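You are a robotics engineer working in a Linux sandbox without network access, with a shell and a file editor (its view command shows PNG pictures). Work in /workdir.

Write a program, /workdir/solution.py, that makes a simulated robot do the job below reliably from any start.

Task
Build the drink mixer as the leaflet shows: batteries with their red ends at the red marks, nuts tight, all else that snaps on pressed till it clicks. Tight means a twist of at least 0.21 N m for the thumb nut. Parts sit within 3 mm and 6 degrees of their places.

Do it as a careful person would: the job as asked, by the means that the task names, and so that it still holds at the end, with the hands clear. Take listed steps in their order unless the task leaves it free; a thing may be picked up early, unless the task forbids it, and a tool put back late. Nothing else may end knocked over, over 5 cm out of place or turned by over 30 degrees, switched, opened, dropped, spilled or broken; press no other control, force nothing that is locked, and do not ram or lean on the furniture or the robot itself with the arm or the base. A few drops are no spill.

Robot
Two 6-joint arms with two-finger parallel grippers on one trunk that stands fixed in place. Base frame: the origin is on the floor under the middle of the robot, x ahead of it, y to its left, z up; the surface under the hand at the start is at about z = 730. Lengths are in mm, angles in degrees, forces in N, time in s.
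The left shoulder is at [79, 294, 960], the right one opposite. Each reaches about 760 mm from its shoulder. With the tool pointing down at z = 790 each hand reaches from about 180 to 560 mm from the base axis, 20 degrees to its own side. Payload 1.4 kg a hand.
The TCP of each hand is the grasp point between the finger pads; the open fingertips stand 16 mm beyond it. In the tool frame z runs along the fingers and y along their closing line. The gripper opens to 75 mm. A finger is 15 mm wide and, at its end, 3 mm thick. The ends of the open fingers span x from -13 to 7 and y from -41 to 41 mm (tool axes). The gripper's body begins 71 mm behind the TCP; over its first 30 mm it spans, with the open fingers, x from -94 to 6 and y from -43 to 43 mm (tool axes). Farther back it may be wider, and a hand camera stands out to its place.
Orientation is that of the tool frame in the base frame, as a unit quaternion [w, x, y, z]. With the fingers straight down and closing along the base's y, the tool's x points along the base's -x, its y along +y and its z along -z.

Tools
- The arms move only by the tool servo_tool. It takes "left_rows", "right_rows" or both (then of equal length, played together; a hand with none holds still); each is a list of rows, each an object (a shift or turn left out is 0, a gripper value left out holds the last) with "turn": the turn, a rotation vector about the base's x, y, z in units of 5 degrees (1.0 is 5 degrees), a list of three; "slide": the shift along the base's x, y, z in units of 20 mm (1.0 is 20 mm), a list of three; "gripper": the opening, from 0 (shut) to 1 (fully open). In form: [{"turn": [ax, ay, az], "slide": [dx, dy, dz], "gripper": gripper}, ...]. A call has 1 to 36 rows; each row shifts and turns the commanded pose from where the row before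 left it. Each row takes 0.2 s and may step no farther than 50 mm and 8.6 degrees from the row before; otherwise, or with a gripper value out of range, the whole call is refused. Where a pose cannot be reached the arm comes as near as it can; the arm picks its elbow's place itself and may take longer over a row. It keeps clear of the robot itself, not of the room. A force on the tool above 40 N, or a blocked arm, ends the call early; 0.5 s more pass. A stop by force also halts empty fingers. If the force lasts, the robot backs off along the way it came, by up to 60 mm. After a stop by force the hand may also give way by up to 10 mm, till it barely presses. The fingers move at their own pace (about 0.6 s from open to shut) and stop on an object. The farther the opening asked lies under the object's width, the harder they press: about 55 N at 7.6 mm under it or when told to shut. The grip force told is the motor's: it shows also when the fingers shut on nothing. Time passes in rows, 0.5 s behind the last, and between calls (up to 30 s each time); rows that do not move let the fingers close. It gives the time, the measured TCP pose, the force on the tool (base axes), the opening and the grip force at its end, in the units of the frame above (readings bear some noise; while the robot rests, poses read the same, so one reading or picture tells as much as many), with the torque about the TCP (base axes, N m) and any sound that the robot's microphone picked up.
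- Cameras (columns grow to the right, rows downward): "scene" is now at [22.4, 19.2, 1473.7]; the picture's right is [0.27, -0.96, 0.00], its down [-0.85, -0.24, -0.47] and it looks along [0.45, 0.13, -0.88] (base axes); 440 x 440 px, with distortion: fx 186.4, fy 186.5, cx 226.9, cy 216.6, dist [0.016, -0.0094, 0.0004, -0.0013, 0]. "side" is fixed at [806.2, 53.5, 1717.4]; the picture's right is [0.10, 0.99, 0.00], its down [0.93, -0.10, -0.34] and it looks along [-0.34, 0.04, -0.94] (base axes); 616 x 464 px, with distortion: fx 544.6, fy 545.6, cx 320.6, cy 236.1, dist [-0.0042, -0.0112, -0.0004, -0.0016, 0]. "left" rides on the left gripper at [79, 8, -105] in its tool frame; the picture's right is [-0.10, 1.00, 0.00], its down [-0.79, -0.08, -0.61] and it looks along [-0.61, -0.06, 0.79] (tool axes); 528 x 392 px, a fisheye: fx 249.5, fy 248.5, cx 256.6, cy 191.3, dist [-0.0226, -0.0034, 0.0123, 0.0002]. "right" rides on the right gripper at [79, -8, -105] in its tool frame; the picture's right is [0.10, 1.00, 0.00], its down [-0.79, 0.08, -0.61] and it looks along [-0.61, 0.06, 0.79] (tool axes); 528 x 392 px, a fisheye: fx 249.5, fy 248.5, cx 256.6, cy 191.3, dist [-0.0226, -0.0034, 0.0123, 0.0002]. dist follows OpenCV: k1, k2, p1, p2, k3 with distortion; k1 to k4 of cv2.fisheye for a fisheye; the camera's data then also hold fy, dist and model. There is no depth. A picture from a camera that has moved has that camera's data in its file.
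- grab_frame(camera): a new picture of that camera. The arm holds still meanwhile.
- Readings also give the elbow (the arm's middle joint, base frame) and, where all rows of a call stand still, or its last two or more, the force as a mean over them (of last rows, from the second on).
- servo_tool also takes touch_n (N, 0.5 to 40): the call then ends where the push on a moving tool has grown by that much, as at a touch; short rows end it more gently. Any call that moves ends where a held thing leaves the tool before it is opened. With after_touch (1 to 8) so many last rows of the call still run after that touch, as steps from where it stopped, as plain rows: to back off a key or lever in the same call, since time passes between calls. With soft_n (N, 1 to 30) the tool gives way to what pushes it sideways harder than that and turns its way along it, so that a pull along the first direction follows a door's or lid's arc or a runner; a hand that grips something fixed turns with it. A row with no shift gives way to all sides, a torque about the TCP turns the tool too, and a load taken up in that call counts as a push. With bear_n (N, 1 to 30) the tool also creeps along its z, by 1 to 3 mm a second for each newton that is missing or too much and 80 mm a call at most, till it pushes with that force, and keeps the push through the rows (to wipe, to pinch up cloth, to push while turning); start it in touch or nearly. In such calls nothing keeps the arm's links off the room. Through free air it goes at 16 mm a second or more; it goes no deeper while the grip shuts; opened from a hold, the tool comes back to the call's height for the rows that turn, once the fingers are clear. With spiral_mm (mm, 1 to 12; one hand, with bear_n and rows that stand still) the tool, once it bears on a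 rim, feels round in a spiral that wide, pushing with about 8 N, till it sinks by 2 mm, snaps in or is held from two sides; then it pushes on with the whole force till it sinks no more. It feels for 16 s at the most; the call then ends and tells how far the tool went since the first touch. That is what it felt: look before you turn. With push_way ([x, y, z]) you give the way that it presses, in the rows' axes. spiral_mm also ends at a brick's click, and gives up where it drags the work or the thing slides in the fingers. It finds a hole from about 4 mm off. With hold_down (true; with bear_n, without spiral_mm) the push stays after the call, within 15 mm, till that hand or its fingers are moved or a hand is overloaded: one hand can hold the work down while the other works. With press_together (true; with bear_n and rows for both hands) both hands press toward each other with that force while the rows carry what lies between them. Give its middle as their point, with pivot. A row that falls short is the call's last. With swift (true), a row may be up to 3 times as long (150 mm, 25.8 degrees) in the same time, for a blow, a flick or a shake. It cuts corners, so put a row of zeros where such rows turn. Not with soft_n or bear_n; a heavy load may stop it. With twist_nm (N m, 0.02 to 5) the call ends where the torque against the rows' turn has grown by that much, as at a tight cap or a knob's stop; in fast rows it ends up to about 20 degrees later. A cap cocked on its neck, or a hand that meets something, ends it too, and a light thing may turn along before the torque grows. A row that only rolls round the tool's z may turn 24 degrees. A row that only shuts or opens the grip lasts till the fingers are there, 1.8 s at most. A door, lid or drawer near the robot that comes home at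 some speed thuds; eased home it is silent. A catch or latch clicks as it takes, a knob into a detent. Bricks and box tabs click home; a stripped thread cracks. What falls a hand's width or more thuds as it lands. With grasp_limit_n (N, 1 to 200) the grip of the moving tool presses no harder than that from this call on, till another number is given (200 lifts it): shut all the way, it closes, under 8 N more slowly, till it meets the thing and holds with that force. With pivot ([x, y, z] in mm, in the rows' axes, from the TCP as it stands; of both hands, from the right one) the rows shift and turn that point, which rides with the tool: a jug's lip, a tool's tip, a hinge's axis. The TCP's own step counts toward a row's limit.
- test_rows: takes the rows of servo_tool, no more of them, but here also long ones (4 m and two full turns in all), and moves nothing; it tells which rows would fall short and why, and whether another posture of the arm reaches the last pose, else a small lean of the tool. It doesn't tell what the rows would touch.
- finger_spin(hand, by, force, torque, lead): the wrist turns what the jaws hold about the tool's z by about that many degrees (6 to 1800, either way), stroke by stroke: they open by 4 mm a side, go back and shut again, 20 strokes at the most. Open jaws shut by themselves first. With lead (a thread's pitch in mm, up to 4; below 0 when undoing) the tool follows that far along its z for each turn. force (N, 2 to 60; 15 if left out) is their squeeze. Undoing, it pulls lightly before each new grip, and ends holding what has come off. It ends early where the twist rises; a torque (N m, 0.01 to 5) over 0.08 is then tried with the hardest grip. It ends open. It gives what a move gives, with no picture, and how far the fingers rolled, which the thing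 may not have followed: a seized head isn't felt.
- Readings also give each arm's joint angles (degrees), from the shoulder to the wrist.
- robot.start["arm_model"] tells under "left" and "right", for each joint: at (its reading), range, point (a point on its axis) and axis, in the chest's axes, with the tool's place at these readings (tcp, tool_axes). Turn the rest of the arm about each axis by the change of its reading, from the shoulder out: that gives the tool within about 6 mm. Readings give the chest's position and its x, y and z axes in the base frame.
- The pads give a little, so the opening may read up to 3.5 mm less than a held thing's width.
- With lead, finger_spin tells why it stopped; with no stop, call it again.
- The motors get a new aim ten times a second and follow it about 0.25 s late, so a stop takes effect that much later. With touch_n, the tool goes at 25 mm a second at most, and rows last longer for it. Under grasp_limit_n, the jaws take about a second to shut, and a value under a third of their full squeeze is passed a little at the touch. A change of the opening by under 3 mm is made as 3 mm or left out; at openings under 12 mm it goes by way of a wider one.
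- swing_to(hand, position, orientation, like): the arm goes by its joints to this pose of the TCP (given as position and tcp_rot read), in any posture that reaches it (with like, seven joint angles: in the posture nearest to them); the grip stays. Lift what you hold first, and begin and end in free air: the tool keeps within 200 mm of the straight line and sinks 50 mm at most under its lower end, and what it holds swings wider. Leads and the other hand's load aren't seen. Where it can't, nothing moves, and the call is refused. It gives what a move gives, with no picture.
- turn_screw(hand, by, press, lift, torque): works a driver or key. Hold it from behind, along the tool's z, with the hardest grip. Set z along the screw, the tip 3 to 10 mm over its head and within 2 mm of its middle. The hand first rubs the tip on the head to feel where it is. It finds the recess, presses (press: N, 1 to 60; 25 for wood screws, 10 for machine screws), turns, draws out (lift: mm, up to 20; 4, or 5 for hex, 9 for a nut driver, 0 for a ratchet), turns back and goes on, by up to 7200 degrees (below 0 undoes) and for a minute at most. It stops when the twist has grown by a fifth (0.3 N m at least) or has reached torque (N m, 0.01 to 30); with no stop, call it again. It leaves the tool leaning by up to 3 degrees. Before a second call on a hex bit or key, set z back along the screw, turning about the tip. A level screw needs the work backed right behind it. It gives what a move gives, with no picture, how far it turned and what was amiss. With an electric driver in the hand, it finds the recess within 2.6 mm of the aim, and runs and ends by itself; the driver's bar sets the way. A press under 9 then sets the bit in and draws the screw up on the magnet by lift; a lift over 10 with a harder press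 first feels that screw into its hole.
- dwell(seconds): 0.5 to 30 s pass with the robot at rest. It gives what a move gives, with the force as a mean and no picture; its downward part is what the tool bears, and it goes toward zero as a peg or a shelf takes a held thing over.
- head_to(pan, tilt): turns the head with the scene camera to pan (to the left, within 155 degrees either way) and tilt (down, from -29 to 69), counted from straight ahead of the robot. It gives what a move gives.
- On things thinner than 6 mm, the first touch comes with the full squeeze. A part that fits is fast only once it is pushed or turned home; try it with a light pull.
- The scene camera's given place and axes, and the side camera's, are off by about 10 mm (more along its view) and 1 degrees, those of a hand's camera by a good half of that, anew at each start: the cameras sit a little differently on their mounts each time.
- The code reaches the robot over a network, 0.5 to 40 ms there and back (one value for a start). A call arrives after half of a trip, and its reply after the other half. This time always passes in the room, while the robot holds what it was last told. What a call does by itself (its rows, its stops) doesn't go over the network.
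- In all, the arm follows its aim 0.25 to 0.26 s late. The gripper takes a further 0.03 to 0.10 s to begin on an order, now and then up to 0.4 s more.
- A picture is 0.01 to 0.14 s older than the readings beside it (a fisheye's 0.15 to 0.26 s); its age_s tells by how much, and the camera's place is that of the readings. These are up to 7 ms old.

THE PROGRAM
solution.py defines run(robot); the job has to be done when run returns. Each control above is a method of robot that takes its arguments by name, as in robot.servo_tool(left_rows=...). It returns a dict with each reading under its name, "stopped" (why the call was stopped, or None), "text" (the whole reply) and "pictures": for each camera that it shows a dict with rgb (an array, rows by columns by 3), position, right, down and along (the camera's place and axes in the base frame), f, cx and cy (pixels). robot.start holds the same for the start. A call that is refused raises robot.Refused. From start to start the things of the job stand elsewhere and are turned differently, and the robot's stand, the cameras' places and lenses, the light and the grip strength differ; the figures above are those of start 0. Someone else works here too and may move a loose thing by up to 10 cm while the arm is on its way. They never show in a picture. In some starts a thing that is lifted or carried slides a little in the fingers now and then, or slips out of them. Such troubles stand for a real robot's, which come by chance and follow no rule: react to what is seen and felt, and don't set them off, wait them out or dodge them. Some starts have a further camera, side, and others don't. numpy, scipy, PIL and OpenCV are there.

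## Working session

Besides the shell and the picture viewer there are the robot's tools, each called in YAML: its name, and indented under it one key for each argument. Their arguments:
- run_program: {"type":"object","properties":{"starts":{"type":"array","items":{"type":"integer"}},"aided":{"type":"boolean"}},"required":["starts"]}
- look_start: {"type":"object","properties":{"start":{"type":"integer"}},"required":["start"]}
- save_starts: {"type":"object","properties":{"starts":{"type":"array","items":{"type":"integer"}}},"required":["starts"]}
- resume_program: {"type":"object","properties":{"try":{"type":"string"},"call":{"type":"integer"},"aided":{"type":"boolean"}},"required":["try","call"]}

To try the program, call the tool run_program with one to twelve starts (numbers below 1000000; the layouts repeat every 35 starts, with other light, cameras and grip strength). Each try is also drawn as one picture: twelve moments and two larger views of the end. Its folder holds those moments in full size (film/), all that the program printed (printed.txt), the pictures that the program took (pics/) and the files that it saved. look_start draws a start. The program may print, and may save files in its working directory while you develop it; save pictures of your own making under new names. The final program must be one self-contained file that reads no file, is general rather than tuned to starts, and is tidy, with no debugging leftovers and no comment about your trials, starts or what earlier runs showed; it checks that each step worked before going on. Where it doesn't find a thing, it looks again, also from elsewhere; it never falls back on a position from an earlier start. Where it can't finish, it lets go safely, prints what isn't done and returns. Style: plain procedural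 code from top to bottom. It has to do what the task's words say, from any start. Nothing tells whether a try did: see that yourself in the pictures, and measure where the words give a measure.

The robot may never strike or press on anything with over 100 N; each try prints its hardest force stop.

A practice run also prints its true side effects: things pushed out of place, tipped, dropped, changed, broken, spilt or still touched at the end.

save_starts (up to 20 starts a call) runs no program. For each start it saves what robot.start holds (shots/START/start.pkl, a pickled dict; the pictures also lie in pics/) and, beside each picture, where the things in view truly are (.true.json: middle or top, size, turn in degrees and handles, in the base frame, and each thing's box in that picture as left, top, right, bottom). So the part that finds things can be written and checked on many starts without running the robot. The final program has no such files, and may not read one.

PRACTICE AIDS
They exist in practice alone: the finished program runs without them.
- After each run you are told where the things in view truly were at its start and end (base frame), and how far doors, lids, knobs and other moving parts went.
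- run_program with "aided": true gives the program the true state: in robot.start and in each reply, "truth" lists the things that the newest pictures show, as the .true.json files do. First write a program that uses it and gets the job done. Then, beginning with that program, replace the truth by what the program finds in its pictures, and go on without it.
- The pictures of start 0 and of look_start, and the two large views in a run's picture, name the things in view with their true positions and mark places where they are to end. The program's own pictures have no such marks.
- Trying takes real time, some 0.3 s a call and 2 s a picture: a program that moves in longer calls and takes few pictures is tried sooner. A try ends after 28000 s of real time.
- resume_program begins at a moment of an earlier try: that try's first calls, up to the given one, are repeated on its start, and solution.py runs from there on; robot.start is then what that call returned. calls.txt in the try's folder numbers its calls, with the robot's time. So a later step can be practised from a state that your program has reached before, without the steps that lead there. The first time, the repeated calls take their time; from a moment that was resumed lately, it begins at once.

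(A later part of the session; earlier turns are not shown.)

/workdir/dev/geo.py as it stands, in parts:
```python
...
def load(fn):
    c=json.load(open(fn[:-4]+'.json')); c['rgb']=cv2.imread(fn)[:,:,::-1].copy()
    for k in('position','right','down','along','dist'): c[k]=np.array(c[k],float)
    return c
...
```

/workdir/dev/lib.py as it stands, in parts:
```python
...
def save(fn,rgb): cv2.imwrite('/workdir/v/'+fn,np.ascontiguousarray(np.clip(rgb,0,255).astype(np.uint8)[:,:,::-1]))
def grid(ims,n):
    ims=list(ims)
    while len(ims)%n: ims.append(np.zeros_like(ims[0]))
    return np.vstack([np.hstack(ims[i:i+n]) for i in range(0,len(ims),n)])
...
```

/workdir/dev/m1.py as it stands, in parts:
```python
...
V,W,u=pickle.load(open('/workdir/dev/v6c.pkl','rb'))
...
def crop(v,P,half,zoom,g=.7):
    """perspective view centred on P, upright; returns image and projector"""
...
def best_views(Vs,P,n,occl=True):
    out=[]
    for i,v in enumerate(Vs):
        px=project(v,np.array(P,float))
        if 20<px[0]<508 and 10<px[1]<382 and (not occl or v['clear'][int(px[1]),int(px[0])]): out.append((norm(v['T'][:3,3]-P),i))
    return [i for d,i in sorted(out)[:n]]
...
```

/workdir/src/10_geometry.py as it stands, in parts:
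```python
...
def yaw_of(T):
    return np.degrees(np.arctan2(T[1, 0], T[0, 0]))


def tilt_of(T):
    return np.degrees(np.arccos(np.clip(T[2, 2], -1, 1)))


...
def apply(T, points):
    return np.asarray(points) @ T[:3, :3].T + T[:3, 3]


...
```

```bash
cd /workdir && cat src/30_calibrate.py src/40_fit.py src/45_robot.py src/50_survey.py
```

```text
# ---------------------------------------------------------------- calibration
# The readings are some degrees off. Each arm's errors are 24 numbers: where its foot stands, its
# joints' offsets, their give under the arm's weight, and how the camera sits on the gripper.

ERROR_SPREAD = np.array([4, 4, 4, 1, 1, 1] + [2] * 6 + [.03, .01, .03, .1, .3, .001] + [6, 6, 6, 2, 2, 2])
USUAL_GIVE = np.array([-0.1, 0.04, 0.03, 0.5, 1.2, 0])
JITTER = np.array([.4, .4, .4, .06, .06, .06])
LINK_MASS = np.array([1.5, 1.0, 0.45, 0.4, 0.7])


def joint_errors(hand, q, errors, play):
    tool, places, axes = forward(hand, q)
    centres = np.array([places[1:3].mean(0), places[2:4].mean(0), places[3], places[4], apply(tool, [-40, 0, -90])])
    arms = centres - places[:, None]
    borne = np.arange(1, 6) >= np.arange(6)[:, None]
    torques = ((axes[:, None, 1] * arms[..., 0] - axes[:, None, 0] * arms[..., 1]) * LINK_MASS * borne).sum(1) * 0.00981
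    torques[0] = play
    return errors[6:12] + (USUAL_GIVE + errors[12:18]) * torques


def foot_pose(hand, errors):
    foot = pose([60, 300 * SIDE[hand], 960])
    return foot @ step_pose(errors[:6]) @ inv(foot)


def true_flange(hand, read, errors, play):
    """Where the gripper truly is when the readings give this pose."""
    q = inverse(hand, read)
    return foot_pose(hand, errors) @ forward(hand, q + joint_errors(hand, q, errors, play))[0] @ step_pose(errors[18:])


def read_flange(hand, true, errors, play):
    """The reading at which the gripper truly has this pose."""
    q = inverse(hand, inv(foot_pose(hand, errors)) @ true @ inv(step_pose(errors[18:])))
    first = q - joint_errors(hand, q, errors, play)
    return forward(hand, q - joint_errors(hand, first, errors, play))[0]


def matched_rays(views):
    """Pairs of pictures and the rays, in each camera's axes, to the features that both show."""
    sift = cv2.SIFT_create(1000, contrastThreshold=0.015, enable_precise_upscale=True)
    found = []
    for view in views:
        grey = cv2.cvtColor(view["rgb"], cv2.COLOR_RGB2GRAY)
        spots, marks = sift.detectAndCompute(grey, cv2.erode(view["clear"].astype(np.uint8), np.ones((9, 9))))
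        found.append((lens_rays(view, [spot.pt for spot in spots]), np.sqrt(marks / marks.sum(1, keepdims=True))))
    pairs = []
    for i, (rays_i, marks_i) in enumerate(found):
        for j, (rays_j, marks_j) in enumerate(found[:i]):
            unlike = 1 - marks_i @ marks_j.T
            best, back = unlike.argmin(1), unlike.argmin(0)
            rows = np.arange(len(best))
            least = unlike[rows, best]
            unlike[rows, best] = 1
            keep = rows[(back[best] == rows) & (least < 0.5 * unlike.min(1)) & (least < 0.08)]
            pairs += [np.r_[i, j, rays_i[k], rays_j[best[k]]] for k in keep]
    return np.array(pairs)


def fit_arms(views, pairs, unknowns, scales, anchors=None):
    """Fits both arms' errors, and a small jitter for each picture, so that matched rays meet."""
    count = len(views)
    i, j = pairs[:, :2].astype(int).T
    spread = np.r_[ERROR_SPREAD, ERROR_SPREAD, np.tile(JITTER, count)]
    columns = np.c_[6 * i[:, None] + np.arange(6), 6 * j[:, None] + np.arange(6)]
    for scale in scales:
        chain = np.c_[np.zeros((6 * count, 48)), np.eye(6 * count)]
        for n, view in enumerate(views):
            first = 0 if view["hand"] == "left" else 24
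            errors, jitter = unknowns[first:first + 24], unknowns[48 + 6 * n:54 + 6 * n]
            T = true_flange(view["hand"], view["read"], errors, view["play"]) @ view["mount"]
            view["T"] = pose(T[:3, 3] + jitter[:3], rot(jitter[3:]) @ T[:3, :3])
            for k in range(24):
                nudged = true_flange(view["hand"], view["read"], errors + 0.01 * (np.arange(24) == k), view["play"]) @ view["mount"]
                chain[6 * n:6 * n + 6, first + k] = np.concatenate(gap(T, nudged)) / 0.01
        poses = np.array([view["T"] for view in views])
        a = np.einsum("nij,nj->ni", poses[i, :3, :3], pairs[:, 2:5])
        b = np.einsum("nij,nj->ni", poses[j, :3, :3], pairs[:, 5:8])
        line, across = poses[j, :3, 3] - poses[i, :3, 3], np.cross(a, b)
        size = np.hypot(norm(np.cross(line, a)), norm(np.cross(line, b))) / 250
        miss = (line * across).sum(1) / size
        weight = 1 / (1 + (miss / scale) ** 2) / (3 * scale) ** 2
        pull = (miss / size)[:, None] / 250 ** 2
        shift = across - pull * (np.cross(a, np.cross(line, a)) + np.cross(b, np.cross(line, b)))
        turn_a = np.cross(a, np.cross(b, line)) + pull * (a * line).sum(1)[:, None] * np.cross(a, line)
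        turn_b = np.cross(b, np.cross(line, a)) + pull * (b * line).sum(1)[:, None] * np.cross(b, line)
        slopes = np.c_[-shift, np.radians(turn_a), shift, np.radians(turn_b)]
        J = sparse.csr_matrix(((slopes / size[:, None]).ravel(), (np.repeat(np.arange(len(a)), 12), columns.ravel())),
                              (len(a), 6 * count))
        H, g = (J.T @ sparse.diags(weight) @ J).toarray(), J.T @ (weight * miss)
        if anchors is not None:
            mean = np.tile(np.diag([0, 0, 10, 100, 100, 0]), count) / count
            H += mean.T @ mean
            g += mean.T @ mean @ np.ravel([gap(A, T) for A, T in zip(anchors, poses)])
        unknowns = unknowns - np.linalg.solve(chain.T @ H @ chain + np.diag(spread ** -2.0), chain.T @ g + unknowns / spread ** 2)
    return unknowns, np.mean(np.abs(miss) < 0.5)


def plane_pixels(view, x, y, z):
    """Where a picture shows each point of a level grid, worked out on a grid four times coarser."""
    xs, ys = x.reshape(-1, 4).mean(1), y.reshape(-1, 4).mean(1)
    points = np.stack(np.broadcast_arrays(xs[:, None], ys, z), -1)
    return cv2.resize(project(view, points).astype(np.float32), (len(y), len(x)))


def levelling(views, span):
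    """The motion that lays the table top, found by its grain, level at its height."""
    x, y, heights = 150 + 1.5 * np.arange(384), -480 + 1.5 * np.arange(640), np.linspace(-span, span, 13)
    grains = []
    for view in views:
        wood = cv2.erode((view["clear"] & is_wood(view["colour"])).astype(np.uint8), np.ones((9, 9))).astype(np.float32)
        grey = np.log(view["rgb"].mean(2, dtype=np.float32) + 5)
        grain = cv2.GaussianBlur(grey, (0, 0), 0.8) - cv2.GaussianBlur(grey, (0, 0), 2.5)
        grains.append(np.clip(grain, -0.015, 0.015) * wood)
    agreement = []
    for height in heights:
        laid = np.array([cv2.remap(grain, plane_pixels(view, x, y, TABLE + height), None, cv2.INTER_LINEAR)
                         for view, grain in zip(views, grains)])
        agreement.append((laid.sum(0) ** 2 - (laid ** 2).sum(0)).reshape(6, 64, 10, 64).sum((1, 3)))
    agreement = np.array(agreement).reshape(len(heights), -1)
    tiles = np.arange(agreement.shape[1])
    peak = agreement.argmax(0).clip(1, len(heights) - 2)
    below, at, above = (agreement[peak + k, tiles] for k in (-1, 0, 1))
    sharp = np.maximum(2 * at - below - above, 1e-6) * (agreement.argmax(0) == peak)
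    seen = heights[peak] + (heights[1] - heights[0]) * (above - below) / (2 * sharp + 1e-6) * (sharp > 0)
    xs, ys = np.meshgrid(x.reshape(6, -1).mean(1), y.reshape(10, -1).mean(1), indexing="ij")
    A = np.c_[np.ones(xs.size), xs.ravel() - 400, ys.ravel()]
    plane = np.zeros(3)
    for scale in (10, 5, 2, 1, 0.7, 0.7):
        weight = np.sqrt(sharp / (1 + ((A @ plane - seen) / scale) ** 2))
        plane = np.linalg.lstsq(A * weight[:, None], seen * weight, rcond=None)[0]
    return pose([400, 0, TABLE], rot(np.degrees([-plane[2], plane[1], 0]))) @ pose([-400, 0, -TABLE - plane[0]])


def calibrate(views):
    """Sets each picture's true pose. Gives the arms' errors and the share of matches that fit."""
    pairs = matched_rays(views)
    unknowns, share = fit_arms(views, pairs, np.zeros(48 + 6 * len(views)), (20, 10, 5, 2, 1, 0.5, 0.4, 0.4))
    for span in (15, 6):
        level = levelling(views, span)
        unknowns, share = fit_arms(views, pairs, unknowns, (0.4, 0.4, 0.4), [level @ view["T"] for view in views])
    return {"left": unknowns[:24], "right": unknowns[24:48]}, share


# ---------------------------------------------------------------- fitting shapes to pictures

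def shown_edges(shape, T, view, others):
    """The shape's edge points, with their directions, that lie open to this picture."""
    eye = view["T"][:3, 3]
    own_eye = apply(inv(T), eye)
    found = edges(shape, own_eye)
    found = found[~hides(shape, found[:, :3], own_eye, -0.25)]
    points, ways = apply(T, found[:, :3]), found[:, 3:] @ T[:3, :3].T
    keep = sample(view["field"], project(view, points)) > 0.99
    for other, place in others:
        if keep.any():
            keep[keep] = ~hides(other, apply(inv(place), points[keep]), apply(inv(place), eye), 1.0)
    return points[keep], ways[keep]


def edge_pixels(view, points, ways):
    """Each edge point's pixel, the edge's direction and normal there, and the pixel's move per mm along each axis."""
    at = project(view, points)
    slopes = (project(view, points[:, None] + 0.1 * np.eye(3)) - at[:, None]) / 0.1
    along = unit(np.einsum("nk,nkj->nj", ways, slopes))
    return at, along, along[:, ::-1] * [1, -1], slopes


def contrast(change):
    """How strong a change of colour is; a mere change of brightness, as at a shadow, counts less."""
    return norm(change - 0.4 * change.mean(-1, keepdims=True))


def slide_onto(shape, T, views, radius, others=()):
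    """The level shift, within the radius, at which the shape's edges meet the most contrast."""
    steps = np.arange(-radius, radius + 0.1, 1.0)
    shifts = np.stack(np.meshgrid(steps, steps, [0], indexing="ij"), -1).reshape(-1, 3)
    merit = np.zeros(len(shifts))
    for view in views:
        points, ways = shown_edges(shape, T, view, [*others, *view["hands"]])
        if len(points):
            every = len(points) // 80 + 1
            at, _, across, slopes = edge_pixels(view, points[::every], ways[::every])
            pixels, across = at[:, None] + shifts @ slopes, across[:, None] * 0.8
            strength = contrast(sample(view["colour"], pixels + across) - sample(view["colour"], pixels - across))
            merit += (strength / (strength + 0.12)).sum(0)
    return shifted(T, shifts[merit.argmax()])


def seek_edges(view, points, ways, span):
    """How many pixels off each edge point the picture has its edge, how clear that is, and the pixels per mm of shift."""
    at, along, across, slopes = edge_pixels(view, points, ways)
    steps = np.arange(-span - 1, span + 1.1, 0.5)
    pixels = at[:, None] + steps[:, None] * across[:, None]
    profile = sum(sample(view["colour"], pixels + aside * along[:, None]) for aside in (-1, 0, 1)) / 3
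    change = contrast(profile[:, 2:] - profile[:, :-2])
    before, middle, after = change[:, :-2], change[:, 1:-1], change[:, 2:]
    merit = ((middle >= before) & (middle > after)) * np.minimum(middle, 0.1 + 0.3 * middle) * np.exp(-(steps[2:-2] / span) ** 2)
    best = np.arange(len(at)), merit.argmax(1)
    offset = steps[2:-2][best[1]] + 0.25 * (after - before)[best] / np.maximum((2 * middle - before - after)[best], 1e-6)
    strength = np.maximum(middle[best] * (merit[best] > 0) - 0.015, 0)
    return offset.clip(-span, span), strength / (strength + 0.04), np.einsum("nj,nkj->nk", across, slopes)


def fit(shape, T, views, spread, others=(), frame=None, spans=(4, 3, 2, 1.5, 1.5)):
    """Moves a shape, within a spread given in the frame's axes, onto the pictures' edges.
    Gives its pose and how well its edges are borne out, from 0 to 1."""
    frame = T if frame is None else frame
    moved, placed, match = np.zeros(6), T, 0.0
    for span in spans:
        rows = []
        for view in views:
            points, ways = shown_edges(shape, placed, view, [*others, *view["hands"]])
            if len(points):
                offset, clarity, slopes = seek_edges(view, points, ways, span)
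                slopes = slopes @ frame[:3, :3]
                rows.append(np.c_[slopes, np.radians(np.cross(apply(inv(frame), points), slopes)), offset, clarity])
        if sum(map(len, rows)) < 8:
            return T, 0.0
        rows = np.vstack(rows)
        J, offset, clarity, step = rows[:, :6], rows[:, 6], rows[:, 7], np.zeros(6)
        for scale in (span, span / 2, span / 3, span / 4):
            weight = clarity / (1 + ((offset - J @ step) / scale) ** 2)
            step = np.linalg.solve((J.T * weight) @ J + np.diag(np.power(spread, -2.0)), J.T @ (weight * offset) - moved / np.square(spread))
        moved = moved + step
        placed = frame @ step_pose(moved) @ inv(frame) @ T
        match = np.mean(clarity * np.exp(-((offset - J @ step) / 0.8) ** 2))
    return placed, match
# ---------------------------------------------------------------- the robot

state = SimpleNamespace(robot=None, reply=None, read={}, width={}, play={"left": 0.0, "right": 0.0},
                        errors={"left": np.zeros(24), "right": np.zeros(24)}, mount={}, given_mount={}, wood={},
                        foot={}, offsets={}, things=[], clutter=None)


def note(reply):
    for hand in SIDE:
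        w, x, y, z = reply[hand + "_tcp_rot"]
        T = pose(reply[hand + "_position"], Rotation.from_quat([x, y, z, w]).as_matrix())
        swing = inverse(hand, T)[0] - inverse(hand, state.read.get(hand, T))[0]
        state.play[hand] = np.clip(state.play[hand] + swing / 0.15, -1, 1)
        state.read[hand], state.width[hand] = T, reply[hand + "_gripper_width"]
    state.reply = reply
    return reply


def tool(hand):
    """Where the hand's TCP truly is."""
    return true_flange(hand, state.read[hand], state.errors[hand], state.play[hand])


def as_read(hand, T):
    return read_flange(hand, T, state.errors[hand], state.play[hand])


def force(hand):
    return np.array(state.reply[hand + "_wrist_force"])


def row(shift=(0, 0, 0), turn=(0, 0, 0)):
    return {"slide": [float(v) / 20 for v in shift], "turn": [float(v) / 5 for v in turn]}


def rows_along(start, path, pace):
    """Rows that lead through these poses, at most pace mm each."""
    rows = []
    for goal in path:
        shift, turn = gap(start, goal)
        count = math.ceil(max(norm(shift) / pace, norm(turn) / 8, 1e-6))
        rows += [row(shift / count, turn / count)] * count
        start = goal
    return rows


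def servo(hand, rows, **options):
    for first in range(0, len(rows), 36):
        reply = note(state.robot.servo_tool(**{hand + "_rows": rows[first:first + 36]}, **options))
        if reply["stopped"] or "out of reach" in reply["text"]:
            break
    return reply


def follow(hand, path, pace=35, **options):
    return servo(hand, rows_along(state.read[hand], [as_read(hand, T) for T in path], pace) + [{}], **options)


def settle(hand, T, within=0.8, tries=6):
    """Nudges the hand, which trails its command, until it stands at this pose."""
    for _ in range(tries):
        shift, turn = gap(tool(hand), T)
        if norm(shift) < within and norm(turn) < within:
            break
        share = 1 if norm(shift) > 3 else 0.75
        servo(hand, rows_along(pose(), [pose(shift * share, rot(turn * share))], 10) + [{}])


def jaws(hand, width, **options):
    return servo(hand, [{"gripper": float(np.clip(width / 75, 0, 1))}, {}], **options)


def raw_picture(hand):
    shot = state.robot.grab_frame(camera=hand)["pictures"][hand]
    axes = Rotation.from_matrix(np.array([shot["right"], shot["down"], shot["along"]]).T).as_matrix()
    return {"hand": hand, "rgb": shot["rgb"], "focal": np.array([shot["f"], shot["fy"]]), "centre": np.array([shot["cx"], shot["cy"]]),
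            "dist": shot["dist"], "T": pose(shot["position"], axes), "read": state.read[hand], "play": state.play[hand]}


def develop(view, hands):
    """Adds the colours, as shares of the table's, and what hides the view."""
    height, width = view["rgb"].shape[:2]
    view["colour"] = view["rgb"].astype(np.float32) / state.wood[view["hand"]]
    view["field"] = np.zeros((height, width), np.float32)
    view["field"][3:-3, 3:-3] = np.hypot(*np.ogrid[3 - height // 2:height // 2 - 3, 3 - width // 2:width // 2 - 3]) < 250
    view["hands"] = hands
    return view


def picture(hand):
    view = raw_picture(hand)
    view["tool"] = true_flange(hand, view["T"] @ inv(state.given_mount[hand]), state.errors[hand], view["play"])
    view["T"] = view["tool"] @ state.mount[hand]
    return develop(view, [(gripper(state.width[hand]), view["tool"]), (gripper(state.width[OTHER[hand]]), tool(OTHER[hand]))])
# ---------------------------------------------------------------- the survey

# The left hand's poses, high over the table, as x, y, z, heading, tilt and roll; the right hand mirrors them.
SURVEY = [(250, 330, 950, 5, -8, 0), (330, 470, 960, 15, 12, -25), (450, 420, 965, 15, 22, 35), (470, 270, 960, 0, 28, -5),
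          (400, 230, 940, -10, 0, -60), (300, 200, 940, -15, -5, 60), (480, 130, 965, -20, 26, 30), (440, 10, 960, -35, 20, -35),
          (330, 0, 945, -45, 8, 20), (240, 90, 945, -40, -12, -30), (330, 150, 990, -20, 15, 5), (400, 330, 935, 5, 5, 75)]
PARK = (230, 430, 980, 30, 0, 0)


def mirrored(hand, x, y, z, heading, tilt, roll):
    s = SIDE[hand]
    return pose([x, y * s, z], pointing(heading * s, tilt, roll * s))


def is_wood(colour):
    red, green, blue = np.moveaxis(np.log(colour + 0.02), -1, 0)
    return (np.abs(red - green) < 0.12) & (np.abs(blue - green) < 0.2) & (green > -1.1)


def survey_pictures(hand):
    views = []
    for place in SURVEY:
        follow(hand, [mirrored(hand, *place)] * 2)
        views.append(raw_picture(hand))
    follow(hand, [mirrored(hand, *PARK)])
    mounts = np.array([inv(view["read"]) @ view["T"] for view in views])
    state.given_mount[hand] = pose(mounts[:, :3, 3].mean(0), Rotation.from_matrix(mounts[:, :3, :3]).mean().as_matrix())
    table = np.stack(np.meshgrid(np.arange(200, 560, 10.0), np.arange(-350, 350, 10.0), [TABLE]), -1).reshape(-1, 3)
    backdrop = np.percentile([view["rgb"] for view in views], 75, axis=0).astype(np.float32)
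    clear = backdrop.mean(2) > 0.6 * np.median(backdrop[:140, 150:380])
    seen = [sample(view["rgb"], pixels)[sample(clear.astype(np.float32), pixels) > 0.99] for view in views for pixels in [project(view, table)]]
    state.wood[hand] = np.median(np.vstack(seen), 0).astype(np.float32)
    for view in views:
        view.update(mount=state.given_mount[hand], read=view["T"] @ inv(state.given_mount[hand]), clear=clear)
        develop(view, [])
    return views, develop(dict(views[0], rgb=backdrop), [])


def survey():
    """Pictures of the whole table, from which the arms' errors and the fingers' places are worked out."""
    for hand in SIDE:
        jaws(hand, 75)
        follow(hand, [mirrored(hand, *PARK)])
    taken = {hand: survey_pictures(hand) for hand in SIDE}
    views = taken["left"][0] + taken["right"][0]
    errors, share = calibrate(views)
    for hand, (own, backdrop) in taken.items():
        backdrop["T"] = step_pose(errors[hand][18:]) @ state.given_mount[hand]
        fingers, _ = fit(finger_tips(hand, 75), pose(), [backdrop], [3, 3, 3, 0.5, 0.5, 1.5], spans=(8, 6, 4, 3, 2, 1.5, 1.5))
        state.errors[hand] = np.r_[errors[hand][:18], fingers[:3, 3], rotvec(fingers)]
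        state.mount[hand] = inv(fingers) @ backdrop["T"]
        state.foot[hand] = foot_pose(hand, errors[hand])
        state.offsets[hand] = joint_errors(hand, np.array([0, 60, 70, 30, 90, 0]), errors[hand], 0)
        for view in own:
            view["hands"] = [(gripper(75), view["T"] @ inv(state.mount[hand]))]
    return views, share
```

```bash
cd /workdir && cat src/60_paths.py src/65_holds.py dev/exp_head.py dev/e5.py dev/e4.py dev/lib.py mk.sh; cat /tmp/a.py
```

```text
# ---------------------------------------------------------------- keeping clear
# The room is a map of heights. Each margin has its own copy, widened and raised by that much.

CELL, MAP_CORNER, MAP_SIZE = 2.0, np.array([-40.0, -800.0]), (520, 800)
MARGINS = (0, 2, 4, 7, 10, 15, 22)
TIP = surface(finger(1, 0)[:1], 4)
FINGER = surface(finger(1, 0)[1:], 9)
FINGER = FINGER[FINGER[:, 2] < -6]
HAND_BODY = surface(PALM + CAMERA, 14)
BALL = surface([drum(-20, 20, 36)], 22)
SKINS = {kind: surface(shape, 1.5) for kind, shape in SHAPES.items()}
LOADS = {kind: surface(shape, 7) for kind, shape in SHAPES.items() if kind != "base"}


def cells(points):
    index = ((points[..., :2] - MAP_CORNER) / CELL).astype(int)
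    return index[..., 0].clip(0, MAP_SIZE[0] - 1), index[..., 1].clip(0, MAP_SIZE[1] - 1)


def disc(radius):
    steps = np.arange(-int(radius), int(radius) + 1)
    return (np.hypot(steps[:, None], steps) <= radius + 0.01).astype(np.uint8)


def robot_heights():
    x, y = MAP_CORNER[:, None, None] + CELL * np.indices(MAP_SIZE)
    return np.maximum(860 * ((x < 162) & (np.abs(y) < 420)), 1030 * (np.hypot(x - 60, np.abs(y) - 300) < 55)).astype(np.float32)


def room(*without, gap_at=None):
    """The height maps of all that stands about, save these things and the post that a part goes over."""
    heights = state.clutter.copy()
    for thing in state.things:
        if not any(thing is other for other in without):
            points = apply(thing["T"], SKINS[thing["kind"]])
            if gap_at is not None:
                points = points[(norm(points[:, :2] - gap_at[:2]) > 6) | (points[:, 2] < gap_at[2])]
            np.maximum.at(heights, cells(points), points[:, 2].astype(np.float32))
    return np.array([cv2.dilate(heights, disc(margin / CELL)) + 0.7 * margin for margin in MARGINS])


def joints(hand, T):
    """The true joint angles for a true pose."""
    return inverse(hand, inv(state.foot[hand]) @ T)


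def joint_slack(hand, q):
    """How many degrees the joints have left; the elbow is kept from going straight."""
    return min(joint_room(q - state.offsets[hand]), q[2] - state.offsets[hand][2] - 27)


def arm(hand, q):
    """The tool's pose and points along the middle of the arm, from the elbow to the fingers."""
    T, places, _ = forward(hand, q)
    hand_points = apply(T, [(-44, 0, -120), (-60, 0, -75), (-10, 30, -75), (-10, -30, -75), (-10, 0, -20), (80, 0, -105)])
    spine = np.vstack([np.linspace(places[2], places[3], 6), places[4], apply(T, [-44, 0, -205]), hand_points])
    return state.foot[hand] @ T, apply(state.foot[hand], spine)


def margin_of(maps, points):
    i, j = cells(points)
    passed = (points[:, 2] > maps[:, i, j]).all(1)
    return MARGINS[passed.sum() - 1] if passed[0] else -1


def clearances(hand, q, width, maps):
    """How far the fingertips, and how far the rest of the arm, keep from the room."""
    T, spine = arm(hand, q)
    tips, fingers = (apply(T, np.vstack([half + [0, width / 2, 0], half * [1, -1, 1] - [0, width / 2, 0]])) for half in (TIP, FINGER))
    rest = np.vstack([fingers, apply(T, HAND_BODY), (spine[3:8, None] + BALL).reshape(-1, 3)])
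    return margin_of(maps, tips) if tips[:, 2].min() > TABLE else -1, min(margin_of(maps, rest), 2 * (rest[:, 2].min() - TABLE))


def clearance(hand, q, width, maps, load, other):
    """How far the arm, and the points of its load, keep from the room and from the other arm's spine."""
    T, spine = arm(hand, q)
    ends = apply(T, np.vstack([[0, 0, 16]] + ([] if load is None else [load])))
    return min(*clearances(hand, q, width, maps), margin_of(maps, ends), ends[:, 2].min() - TABLE, norm(spine[:, None] - other).min() - 95)


def spine_of(hand):
    return arm(hand, joints(hand, tool(hand)))[1]


def swing(hand, first, last):
    """Joint angles on the straight way between two postures, about 15 mm of the hand's travel apart."""
    return np.linspace(first, last, math.ceil(norm((last - first) * [9, 8, 7, 4, 3, 2]) / 15) + 2)


def route(hand, goal, maps, width, load):
    """Postures that lead to the goal well clear of everything, or None."""
    start, other = tool(hand), spine_of(OTHER[hand])
    ends = [joints(hand, start), joints(hand, goal)]
    limits = JOINT_LOW + state.offsets[hand] + [3, 3, 10, 3, 3, 3], JOINT_HIGH + state.offsets[hand] - 3
    tight = [(T[:3, 3], clearance(hand, q, width, maps, load, other)) for T, q in zip((start, goal), ends)]
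    homes = [pose([x, y * SIDE[hand], z], pointing(0, tilt)) for x, y, z, tilt in
             ((300, 300, 1010, 0), (380, 150, 1050, 25), (420, 300, 1080, 35), (380, 450, 1040, 20))]
    for T in (start, goal):
        back = -rot([0, 0, bearing(hand, T[:3, 3])])[:, 0]
        steps = [UP * up + back * inward for up, inward in ((50, 0), (110, 0), (110, 70), (190, 30), (190, 130), (20, 90), (280, 110))]
        homes += [shifted(T, step) for step in steps + [-70 * T[:3, 2]]]
    stops = ends + [joints(hand, T).clip(*limits) for T in homes]
    lengths = np.array([[len(swing(hand, a, b)) + 3.0 for b in stops] for a in stops])
    for margin in (22, 15, 10, 4):
        costs, checked = lengths.copy(), set()
        while True:
            total, before = sparse.csgraph.dijkstra(costs, indices=1, return_predecessors=True)
            if total[0] > 1e5:
                break
            chain = [0]
            while chain[-1] != 1:
                chain.append(before[chain[-1]])
            for a, b in zip(chain, chain[1:]):
                if (a, b) not in checked and not all(
                        clearance(hand, q, width, maps, load, other) >=
                        min([margin] + [max(0, norm(arm(hand, q)[0][:3, 3] - at) - 25) / 4 + least - 3 for at, least in tight])
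                        for q in swing(hand, stops[a], stops[b])):
                    costs[a, b] = costs[b, a] = 1e6
                    break
                checked.add((a, b))
            else:
                return [stops[k] for k in chain]
    return None


class Trouble(Exception):
    """A step did not go as it should."""


def travel(hand, goal, load=None, maps=None):
    """Takes the hand through free air to the goal."""
    for _ in range(3):
        stops = route(hand, goal, room() if maps is None else maps, state.width[hand], load)
        if stops is None:
            raise Trouble("no clear way")
        rows, last = [], state.read[hand]
        for first, then in zip(stops, stops[1:]):
            path = [as_read(hand, arm(hand, q)[0]) for q in swing(hand, first, then)[::-2][::-1]]
            rows += rows_along(last, path, 40) + [{}]
            last = path[-1]
        reply = servo(hand, rows)
        if reply["stopped"]:
            raise Trouble("stopped on the way")
        if norm(gap(tool(hand), goal)[0]) < 15:
            return
    raise Trouble("fell short")
# ---------------------------------------------------------------- ways to hold the parts

ANY_TURN = range(0, 360, 15)
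LEANS = (0, 10, -10, 20, -20, 30, -30, 40, -40)
TILTS = (0, 10, 20, 28, 35, 42, 48)


def hold(point, width, depth, tilt, heading=0, frame=np.eye(3)):
    """A way to hold a part: the tool's pose in the part's frame, with the fingers reaching so deep past the point."""
    R = pointing(0, tilt)
    outline = np.array([(6, 0, -60), (6, 0, 16), (-7, 0, 16), (-19, 0, 0), (-38, 0, -22)]) @ R.T
    level = outline[:, 2].min() + depth
    cuts = [a + (b - a) * (level - a[2]) / (b[2] - a[2]) for a, b in zip(outline, outline[1:]) if (a[2] - level) * (b[2] - level) < 0]
    pinch = (cuts[0] + cuts[-1]) / 2 @ R
    R = frame @ pointing(heading, tilt)
    return {"G": pose(point - R @ pinch, R), "pinch": pinch, "width": width, "tilt": tilt}


HOLDS = {
    "base": [hold((-94, y, 37), 56.6, 7, tilt, 90) for y in (-30, 0, 30) for tilt in TILTS],
    "battery": [hold((0, 0, z), 14, 5, tilt, 0, rot([0, -90, 0])) for z in (-8, 0) for tilt in (-32, -22, -10, 0, 10, 22, 32, 42)],
    "knob": [hold((0, 0, 8), 20.8, 5, tilt) for tilt in (-20, -10, *TILTS)],
    "cover": [hold((0, 0, 14), 11.2, 5, tilt, 90) for tilt in (-20, -10, *TILTS)],
    "dish": [hold((0, y, 9), 3, 3.5, tilt) for y in (-28.9, 28.9) for tilt in TILTS],
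    "beaker": [hold((0, 0, 82), 55, 6, tilt) for tilt in (*TILTS, 55, 65, 75)],
    "sleeve": [hold((0, 0, z), 17.4, 12, tilt) for z in (75, 95) for tilt in (*TILTS, 55, 65)],
    "bridge": [hold((x, 0, 7), 43.6, 5, tilt) for x in (-30, 0, 30) for tilt in (-20, -10, *TILTS)],
    "ring": [hold((0, 0, 4.5), 21.2, 3.5, tilt) for tilt in TILTS],
    "nut": [hold((0, 0, 8), 27.2, 5, tilt) for tilt in TILTS],
    "whisk": [hold((0, 0, 106), 29.8, 4, tilt) for tilt in (*TILTS, 55, 65, 75)],
    "motor": [hold((0, 0, 28), 39.6, 8, tilt) for tilt in (*TILTS, 55)],
    "cap": [hold((0, 0, 20), 48.4, 8, tilt) for tilt in (*TILTS, 53)],
}
TURNS = {"base": (0,), "battery": LEANS, "cover": (0, 180), "bridge": (0, 180)}
PICK_LIFT = {"sleeve": 75, "motor": 35, "cap": 35}
ROOM_TO_OPEN = 14


def ease(hand, T, width, maps, lift):
    """How comfortably the hand comes straight down to this pose; below 0 if it cannot."""
    if reach(hand, T[:3, 3]) > 790:
        return -1
    postures = [joints(hand, raised(T, up)) for up in (0, lift)]
    slack = min(joint_slack(hand, q) for q in postures)
    if slack < 2:
        return -1
    postures += [joints(hand, raised(T, up)) for up in np.arange(20, lift - 10, 25)]
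    tips, rest = np.min([clearances(hand, q, width, maps) for q in postures], 0)
    if tips < 0 or rest < 2:
        return -1
    return 10 + min(rest, 15) + 0.8 * min(tips, 7) + 0.6 * min(slack, 16) - 0.1 * tilt_of(T @ pose(R=DOWN)) - 12 * abs(T[2, 1])


def ways_to(kind, T, maps, lift, spare, among=None):
    """For each hand and hold that can take a part at this pose: the ease, and the best turn about the part's axis."""
    ways = {}
    for hand, n in among or [(hand, n) for hand in SIDE for n in range(len(HOLDS[kind]))]:
        grip = HOLDS[kind][n]
        best = max((ease(hand, T @ yawed(turn) @ grip["G"], min(grip["width"] + spare, 75), maps, lift), turn)
                   for turn in TURNS.get(kind, ANY_TURN))
        if best[0] >= 0:
            ways[hand, n] = best
    return ways


import pickle, os, time
LOG=[]
np.set_printoptions(precision=1,suppress=True,linewidth=200)
def save_log(): pickle.dump(LOG,open('log.pkl','wb'))
class Rec:
    def __init__(s,robot): s.r=robot; s.start=robot.start; s.Refused=robot.Refused; s.n=0; LOG.append(('start',{},robot.start))
    def __getattr__(s,n):
        def f(**k):
            r=getattr(s.r,n)(**k); s.n+=1; LOG.append((n,k,r))
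            return r
        return f
def slim(v): return {k:x for k,x in v.items() if k not in('colour','field')}
def checkpoint(name,**extra):
    d={k:v for k,v in vars(state).items() if k not in('robot',)}; d['reply']=dict(d['reply'],pictures={})
    pickle.dump((d,extra),open(name+'.pkl','wb')); print('checkpoint',name,'after',state.robot.n,'calls')
def restore(robot,fn):
    d,extra=pickle.load(open(fn,'rb')); vars(state).update(d); state.robot=Rec(robot); return extra
def extra_text(r): return ' | '.join(l for l in r['text'].split('\n') if not l.startswith(('left_','right_','chest','head ','t:')) and 'joints allow' not in l)
def thaw(views):
    for h in SIDE:
        state.foot[h]=foot_pose(h,state.errors[h]); state.offsets[h]=joint_errors(h,np.array([0,60,70,30,90,0]),state.errors[h],0)
    return [develop(v,v['hands']) for v in views]
def thing(kind,n=0): return [t for t in state.things if t['kind']==kind][n]
def say(tag,hand,ref=None):
    T=tool(hand); r=state.reply
    print(state.robot.n,tag,(T[:3,3] if ref is None else apply(inv(ref),T[:3,3])),'F',force(hand),'w',state.width[hand],'g',r[hand+'_finger_force'],extra_text(r)[:260])
def run(robot):
    views=thaw(restore(robot,'/workdir/runs/008_start2/survey.pkl')['views']); note(robot.start)
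    state.things=pickle.load(open('/workdir/dev/things2.pkl','rb')); state.clutter=robot_heights(); B=thing('base')['T']; shots=[]
    try:
        # pictures of the right gripper
        follow('right',[pose([330,-100,960],pointing(20,0))]); jaws('right',60)
        for hd,t in ((20,0),(65,0),(110,0),(150,0),(-25,0),(-70,0),(110,45),(110,80),(20,60),(150,60)):
            T=pose([330,-100,930],pointing(hd,t))
            if joint_slack('right',joints('right',T))<2: print('skip',hd,t); continue
            follow('right',[T]*2)
            for p,hd2,t2 in(([330,80,1010],-90,35),([400,60,1060],-100,15)):
                follow('left',[pose(p,pointing(hd2,t2))]*2); v=picture('left'); v['other']=tool('right'); shots.append(slim(v))
        pickle.dump(shots,open('grip.pkl','wb'))
        follow('left',[mirrored('left',*PARK)]); follow('right',[pose([330,-150,1000],pointing(20,0))])
        h='right'; jaws(h,0)
        for t in (10,30,45):
            G=B@pose([42,0,48],pointing(90,t))
            print('tilt',t,joint_slack(h,joints(h,G)),joint_slack(h,joints(h,raised(G,130))))
            follow(h,[raised(G,130)]); settle(h,raised(G,130))
            for z in (100,70,35,0):
                follow(h,[raised(G,z)],10); settle(h,raised(G,z),1.2,3)
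            say('down',h,B)
            for w in (40,50,55,60,65,70,75):
                jaws(h,w); say('open %d'%w,h,B)
                if state.width[h]<w-3: break
            jaws(h,0); follow(h,[raised(G,130)],15)
        jaws(h,25); G=B@pose([96,0,60],pointing(110,40))
        P=shifted(G,-70*G[:3,2]); travel(h,P); follow(h,[G],10); settle(h,G); jaws(h,0); say('post',h,B)
        for k in range(8): servo(h,[row([-5,0,0])]*2+[{}]); say('pull',h,B)
        jaws(h,30); follow(h,[shifted(tool(h),-70*G[:3,2])])
    finally: save_log()
def run(robot):
    state.robot=Rec(robot); note(robot.start); t=time.process_time()
    views,share=survey()
    print('share %.2f cpu %.0f'%(share,time.process_time()-t),state.errors['left'][18:],state.errors['right'][18:],state.wood)
    checkpoint('survey',views=[slim(v) for v in views])
import os; os.environ['OMP_NUM_THREADS']='1'; os.environ['OPENBLAS_NUM_THREADS']='1'
import glob, pickle, time, json, sys
for _f in sorted(glob.glob('/workdir/src/*.py')): exec(compile(open(_f).read(),_f,'exec'))
np.set_printoptions(precision=2,suppress=True,linewidth=170)
def save(fn,rgb): cv2.imwrite('/workdir/v/'+fn,np.ascontiguousarray(np.clip(rgb,0,255).astype(np.uint8)[:,:,::-1]))
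def grid(ims,n):
    ims=list(ims)
    while len(ims)%n: ims.append(np.zeros_like(ims[0]))
    return np.vstack([np.hstack(ims[i:i+n]) for i in range(0,len(ims),n)])
def q2R(q): return Rotation.from_quat([q[1],q[2],q[3],q[0]]).as_matrix()
def cam_pose(c):
    U,_,V=np.linalg.svd(np.array([c['right'],c['down'],c['along']]).T); return pose(c['position'],U@V)
def raw_views(fn):
    L=pickle.load(open(fn,'rb')); out=[]; last=None
    for n,k,r in L:
        if 'left_position' in r: last=r
        if n=='grab_frame' and k['camera'] in SIDE:
            h=k['camera']; c=r['pictures'][h]
            out.append(dict(hand=h,rgb=c['rgb'],focal=np.array([c['f'],c['fy']]),centre=np.array([c['cx'],c['cy']]),dist=c['dist'],T=cam_pose(c),tcp=pose(last[h+'_position'],q2R(last[h+'_tcp_rot'])),width=last[h+'_gripper_width'],last=last))
    for h in SIDE:
        vs=[v for v in out if v['hand']==h]
        if not vs: continue
        M=[inv(v['tcp'])@v['T'] for v in vs]; m=M[0]@step_pose(np.mean([np.r_[(inv(M[0])@x)[:3,3],rotvec(inv(M[0])@x)] for x in M],0))
        for v in vs: v['mount']=m; v['read']=v['T']@inv(m)
    return out
#!/bin/bash
# usage: mk.sh [dev files]  -> solution.py
cd /workdir; for f in src/*.py "$@"; do cat $f; echo; echo; done | cat -s > solution.py; python3 -m py_compile solution.py
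exec(open('/workdir/dev/m1.py').read()); exec(open('/workdir/dev/exp_head.py').read())
class R: start=None; Refused=None
views=thaw(restore(R,'runs/008_start2/survey.pkl')['views'])
state.things=pickle.load(open('dev/things2.pkl','rb')); state.clutter=robot_heights(); B=thing('base')['T']
print(len(TIP),len(FINGER),len(HAND_BODY)); print([h['pinch'] for h in HOLDS['nut']]); print(thing('battery')['T'])
def show(w): return ' '.join('%s%d:%d(%d)'%(h[0],n,e,t) for (h,n),(e,t) in w.items())
lie=rot([0,90,0])
for kind,n,T,lift,sp in [('battery',n,B@pose([-94,y,30.6],lie),30,4) for n,y in enumerate((42,14,-14,-42))]+[('knob',0,B@pose([-34,-49.6,24]),20,6),('cover',0,B@pose([-94,0,40]),20,10),('dish',0,B@pose([42,0,23.4]),20,8),('beaker',0,B@pose([42,0,26]),25,6),('sleeve',0,B@pose([-12,0,23.4]),155,8)]:
    t=time.time(); th=thing(kind,n); 
    if kind=='battery': th['T']=th['T']
    a=ways_to(kind,th['T'],room(th),PICK_LIFT.get(kind,30),14); b=ways_to(kind,T,room(th,gap_at=T[:3,3]),lift,sp)
    print(kind,n,'%.1fs'%(time.time()-t),'\n  pick',show(a),'\n  place',show(b))
```

```bash
cd /workdir && cat dev/m1.py; ls runs runs/008_start2 shots/2 shots/2/pics v | head -100
```

```text
exec(open('/workdir/dev/lib.py').read())
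V,W,u=pickle.load(open('/workdir/dev/v6c.pkl','rb'))
def ortho(v,T,xr,yr,z,res):
    xs=np.arange(xr[0],xr[1],res)+res/2; ys=np.arange(yr[1],yr[0],-res)-res/2
    P=np.stack(np.broadcast_arrays(xs[None,:],ys[:,None],z),-1)
    px=project(v,apply(T,P)).astype(np.float32)
    return cv2.remap(v['rgb'],px,None,cv2.INTER_CUBIC)
def gridlines(im,xr,yr,res,step=10):
    im=np.ascontiguousarray(im).copy(); o=im.copy()
    for x in np.arange(np.ceil(xr[0]/step)*step,xr[1],step):
        c=int(round((x-xr[0])/res-.5)); cv2.line(o,(c,0),(c,im.shape[0]),(0,255,255),1)
    for y in np.arange(np.ceil(yr[0]/step)*step,yr[1],step):
        r=int(round((yr[1]-y)/res-.5)); cv2.line(o,(0,r),(im.shape[1],r),(0,255,255),1)
    im=cv2.addWeighted(im,.75,o,.25,0)
    for x in np.arange(np.ceil(xr[0]/step)*step,xr[1],step):
        c=int(round((x-xr[0])/res)); cv2.putText(im,'%d'%x,(c+1,10),0,.33,(255,255,0),1)
    for y in np.arange(np.ceil(yr[0]/step)*step,yr[1],step):
        r=int(round((yr[1]-y)/res)); cv2.putText(im,'%d'%y,(0,r-1),0,.33,(255,255,0),1)
    return im
def bright(im,g=0.6): return (255*(np.clip(im,0,255)/255.)**g).astype(np.uint8)
def crop(v,P,half,zoom,g=.7):
    """perspective view centred on P, upright; returns image and projector"""
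    c=v['T'][:3,3]; z=unit(np.array(P,float)-c); x=unit(np.cross(z,UP)); y=np.cross(z,x); d=norm(np.array(P)-c)
    n=int(2*half*zoom); a=(np.arange(n)+.5)/zoom-half
    pts=np.array(P)+a[None,:,None]*x+a[:,None,None]*y
    im=cv2.remap(v['rgb'],project(v,pts).astype(np.float32),None,cv2.INTER_CUBIC)
    def pr(Q):
        q=np.array(Q,float)-c; s=d/(q@z); return np.stack([((q@x)*s+half)*zoom-.5,((q@y)*s+half)*zoom-.5],-1)
    return np.ascontiguousarray(bright(im,g)),pr
def best_views(Vs,P,n,occl=True):
    out=[]
    for i,v in enumerate(Vs):
        px=project(v,np.array(P,float))
        if 20<px[0]<508 and 10<px[1]<382 and (not occl or v['clear'][int(px[1]),int(px[0])]): out.append((norm(v['T'][:3,3]-P),i))
    return [i for d,i in sorted(out)[:n]]
def draw(im,pr,pts,col=(0,255,0),closed=False):
    p=pr(pts); 
    for q in p: cv2.circle(im,(int(q[0]*16),int(q[1]*16)),10,col,-1,cv2.LINE_AA,4)
def circ(c,r,n=24): a=np.arange(n)*2*np.pi/n; return np.array(c)+np.c_[r*np.cos(a),r*np.sin(a),0*a]
def crop_ray(v,P,half,zoom,px):
    c=v['T'][:3,3]; z=unit(np.array(P,float)-c); x=unit(np.cross(z,UP)); y=np.cross(z,x)
    a=(np.array(px)+.5)/zoom-half
    return c,unit(np.array(P)+a[0]*x+a[1]*y-c)
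def meet(rays):
    A=sum(np.eye(3)-np.outer(d,d) for c,d in rays); b=sum((np.eye(3)-np.outer(d,d))@c for c,d in rays)
    X=np.linalg.solve(A,b); return X,[norm(np.cross(X-c,d)).round(1) for c,d in rays]
def prep(v):
    rgb=v['rgb'].astype(np.float32); r,g,b=rgb.transpose(2,0,1)
    w=(r>1.3*b)&(g>.75*r)&(g<1.05*r)&(r>40)&(b>.3*r)
    v['colour']=rgb/np.median(rgb[w],0); 
    v['field']=cv2.erode(v['clear'].astype(np.uint8),np.ones((5,5)),borderValue=0).astype(np.float32); v['hands']=[]
def fit_dims(make,p,T,views,free,spans=(4,3,2,2,1.5,1.5,1.5),posefree=(0,1),others=()):
    """make(**p) -> shape; finite-difference on dims"""
    p=dict(p)
    for span in spans:
        rows=[]
        for v in views:
            eye=apply(inv(T),v['T'][:3,3]); sh=make(**p); E=edges(sh,eye); P=apply(T,E[:,:3]); Wd=E[:,3:]@T[:3,:3].T
            k=~hides(sh,E[:,:3],eye,-.25)&(sample(v['field'],project(v,P))>.99)
            for o,pl in others: k&=~hides(o,apply(inv(pl),P),apply(inv(pl),v['T'][:3,3]),1)
            if not k.any(): continue
            off,cl,sl=seek_edges(v,P[k],Wd[k],span); cols=[]
            for f in free:
                E2=edges(make(**{**p,f:p[f]+1e-4}),eye)
                if len(E2)!=len(E): E2=E+(E-edges(make(**{**p,f:p[f]-1e-4}),eye))
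                cols.append((((E2[k,:3]-E[k,:3])/1e-4)@T[:3,:3].T*sl).sum(1))
            s=sl@T[:3,:3]; J6=np.c_[s,np.radians(np.cross(E[k,:3],s))]
            rows.append(np.c_[np.array(cols).T.reshape(k.sum(),-1),J6[:,list(posefree)],off,cl])
        R=np.vstack(rows); J,off,cl=R[:,:-2],R[:,-2],R[:,-1]; st=np.zeros(J.shape[1])
        for sc in(span,span/2,span/3,span/4):
            w=cl/(1+((off-J@st)/sc)**2); H=(J.T*w)@J+np.eye(len(st))*.3; st=np.linalg.solve(H,J.T@(w*off))
        for f,d in zip(free,st): p[f]+=d
        six=np.zeros(6); six[list(posefree)]=st[len(free):]; T=T@step_pose(six)
    sd=np.sqrt(np.diag(np.linalg.inv(H)))
    print({f:'%.1f(%.1f)'%(p[f],s) for f,s in zip(free,sd)},T[:3,3],round(yaw_of(T),1),'match %.2f'%np.mean(cl*np.exp(-((off-J@st)/.8)**2)))
    return p,T
def overlay(shape,T,v,P,half,size,others=()):
    im,pr=crop(v,P,half,size/2/half,.8); im=cv2.resize(im,(size,size))
    pts,_=shown_edges(shape,T,v,[*others,*v.get('hands',[])])
    if len(pts): draw(im,pr,pts)
    return im
runs:
002_start1
003_start1
005_start2
006_start2
007_start2
008_start0
008_start13
008_start2
008_start28
009_start2

runs/008_start2:
calls.txt
film
film.png
pics
printed.txt
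solution.py
survey.pkl

shots/2:
pics
start.pkl

shots/2/pics:
000_left.json
000_left.png
000_left.true.json
000_right.json
000_right.png
000_right.true.json
000_scene.json
000_scene.png
000_scene.true.json
000_side.json
000_side.png
000_side.true.json

v:
a.png
all.txt
b.png
c.png
```

View /workdir/runs/008_start2/film.png

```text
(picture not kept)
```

```bash
cd /workdir && rm -f dev/v6.pkl dev/v6b.pkl dev/sfm5.pkl; python3 - <<'E'
exec(open('/workdir/dev/lib.py').read())
for t in pickle.load(open('dev/things2.pkl','rb')): print(t['kind'],t['T'][:3,3],round(yaw_of(t['T']),1),round(tilt_of(t['T']),1))
E
cat shots/2/pics/000_side.true.json | head -c 2500
```

```text
base [494.47  -1.5  729.74] -84.8 0.1
dish [560.93 284.39 728.85] -0.0 0.0
beaker [551.16 188.1  730.01] 0.0 0.1
bridge [ 266.09 -161.88  729.81] -168.4 0.1
sleeve [ 432.16 -335.65  738.45] -0.0 0.1
sleeve [ 482.06 -334.47  738.38] -0.0 0.1
ring [332.27  85.51 730.7 ] 0.0 0.0
ring [381.2  -43.16 730.61] -0.0 0.0
whisk [ 397.7  -183.42  729.84] 0.0 0.1
nut [ 316.21 -348.49  730.48] 0.0 0.0
nut [ 561.12 -189.16  730.14] 0.0 0.0
cover [414.62 301.76 729.3 ] -91.6 0.0
knob [327.53 -60.61 729.65] -0.0 0.0
cap [ 349.85 -263.08  730.17] -0.0 0.0
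motor [ 438.08 -247.84  729.94] -0.0 0.0
battery [239.53 231.89 736.57] -125.0 89.9
battery [211.24  37.89 737.04] -162.6 90.0
battery [269.96 -26.21 737.27] -159.7 90.0
battery [292.03 147.87 737.17] -131.8 90.0
{"time_s": 0.0, "things": [{"name": "mixer base", "centre": [496.0, -7.0, 815.0], "size": [260.0, 144.0, 170.0], "yaw": -86.0, "tilt": 0, "foot_top_z": [730.0, 900.0], "box": [305, 260, 449, 374]}, {"name": "drip dish", "centre": [569.0, 269.0, 736.0], "size": [61.0, 61.0, 13.0], "yaw": 79.0, "tilt": 0, "foot_top_z": [730.0, 743.0], "box": [497, 290, 528, 320]}, {"name": "steel beaker", "centre": [557.0, 173.0, 775.0], "size": [59.0, 58.0, 90.0], "yaw": -90.0, "tilt": 0, "foot_top_z": [730.0, 820.0], "box": [455, 293, 496, 327]}, {"name": "motor bridge", "centre": [263.0, -169.0, 736.0], "size": [136.0, 44.0, 12.0], "yaw": -170.0, "tilt": 0, "foot_top_z": [730.0, 742.0], "box": [258, 239, 293, 271]}, {"name": "post sleeve", "centre": [425.0, -347.0, 795.0], "size": [18.0, 17.0, 114.0], "yaw": -90.0, "tilt": 0, "foot_top_z": [738.0, 852.0], "box": [190, 327, 213, 342]}, {"name": "buffer ring", "centre": [336.0, 77.0, 734.0], "size": [22.0, 21.0, 9.0], "yaw": 124.0, "tilt": 0, "foot_top_z": [730.0, 739.0], "box": [381, 228, 391, 239]}, {"name": "post sleeve", "centre": [475.0, -347.0, 795.0], "size": [18.0, 17.0, 114.0], "yaw": -90.0, "tilt": 0, "foot_top_z": [738.0, 852.0], "box": [196, 353, 220, 365]}, {"name": "buffer ring", "centre": [382.0, -53.0, 734.0], "size": [22.0, 21.0, 9.0], "yaw": 85.0, "tilt": 0, "foot_top_z": [730.0, 739.0], "box": [332, 267, 342, 278]}, {"name": "whisk", "centre": [394.0, -194.0, 786.0], "size": [30.0, 30.0, 112.0], "yaw": -14.0, "tilt": 0, "foot_top_z": [730.0, 842.0], "box": [262, 283, 281, 305]}, {"name": "mixer battery", "centre":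 [247.0, 225.0, 737.0], "size": [50.0, 14.0, 14.0], "yaw": -126.0, "tilt": 0, "foot_top_z": [730.0, 744.0], "box": [423, 174, 444, 184]}, {"name": "mixer battery", "centre": [214.0, 32.0, 737.0], "size": [50.0, 14.0, 14.0], "yaw": 16.0, "tilt": 0, "foot_top_z": [730.0, 744.0], "box": [338, 181, 356, 201]}, {"name": "mixer battery", "centre": [271.0, -33.0, 737.0], "size": [50.0, 14.0, 14.0], "yaw": 19.0, "tilt": 0, "foot_top_z": [730.0, 744.0], "box": [319, 212, 337, 233]}, {"name": "mixer battery", "centre": [297.0, 139.0, 737.0], "size": [50.0, 14.0, 14.0], "yaw": -133.0, "tilt": 0, "foot_top_z": [730.0, 744.0], "box": [395, 202, 418, 216]}, {"name": "thumb nut", "centre": [309.0, -357.0, 737.0], "size": [28.0, 27.0, 14.0], "yaw": -34.0, "tilt": 0, "foot_top_z": [730.0, 744.0], "box": [183, 279, 198, 294]}, {"name": "thumb nut", "centre": [558.0, -204.0, 737.0], "size": [28.0, 27.0, 14.0], "yaw
```

```bash
cd /workdir && python3 - <<'E'
exec(open('/workdir/dev/m1.py').read())
things=pickle.load(open('dev/things2.pkl','rb')); B=things[0]['T']
P=apply(B,[-80,0,40]); ids=best_views(V,P,6)
ims=[crop(V[i],P,75,3)[0] for i in ids]
P=apply(B,[0,150,130])
ids=best_views(V,P,3)
ims+=[crop(V[i],P,150,1.5)[0] for i in ids]
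save('a.png',grid(ims,3))
E
```

```text
(no output)
```

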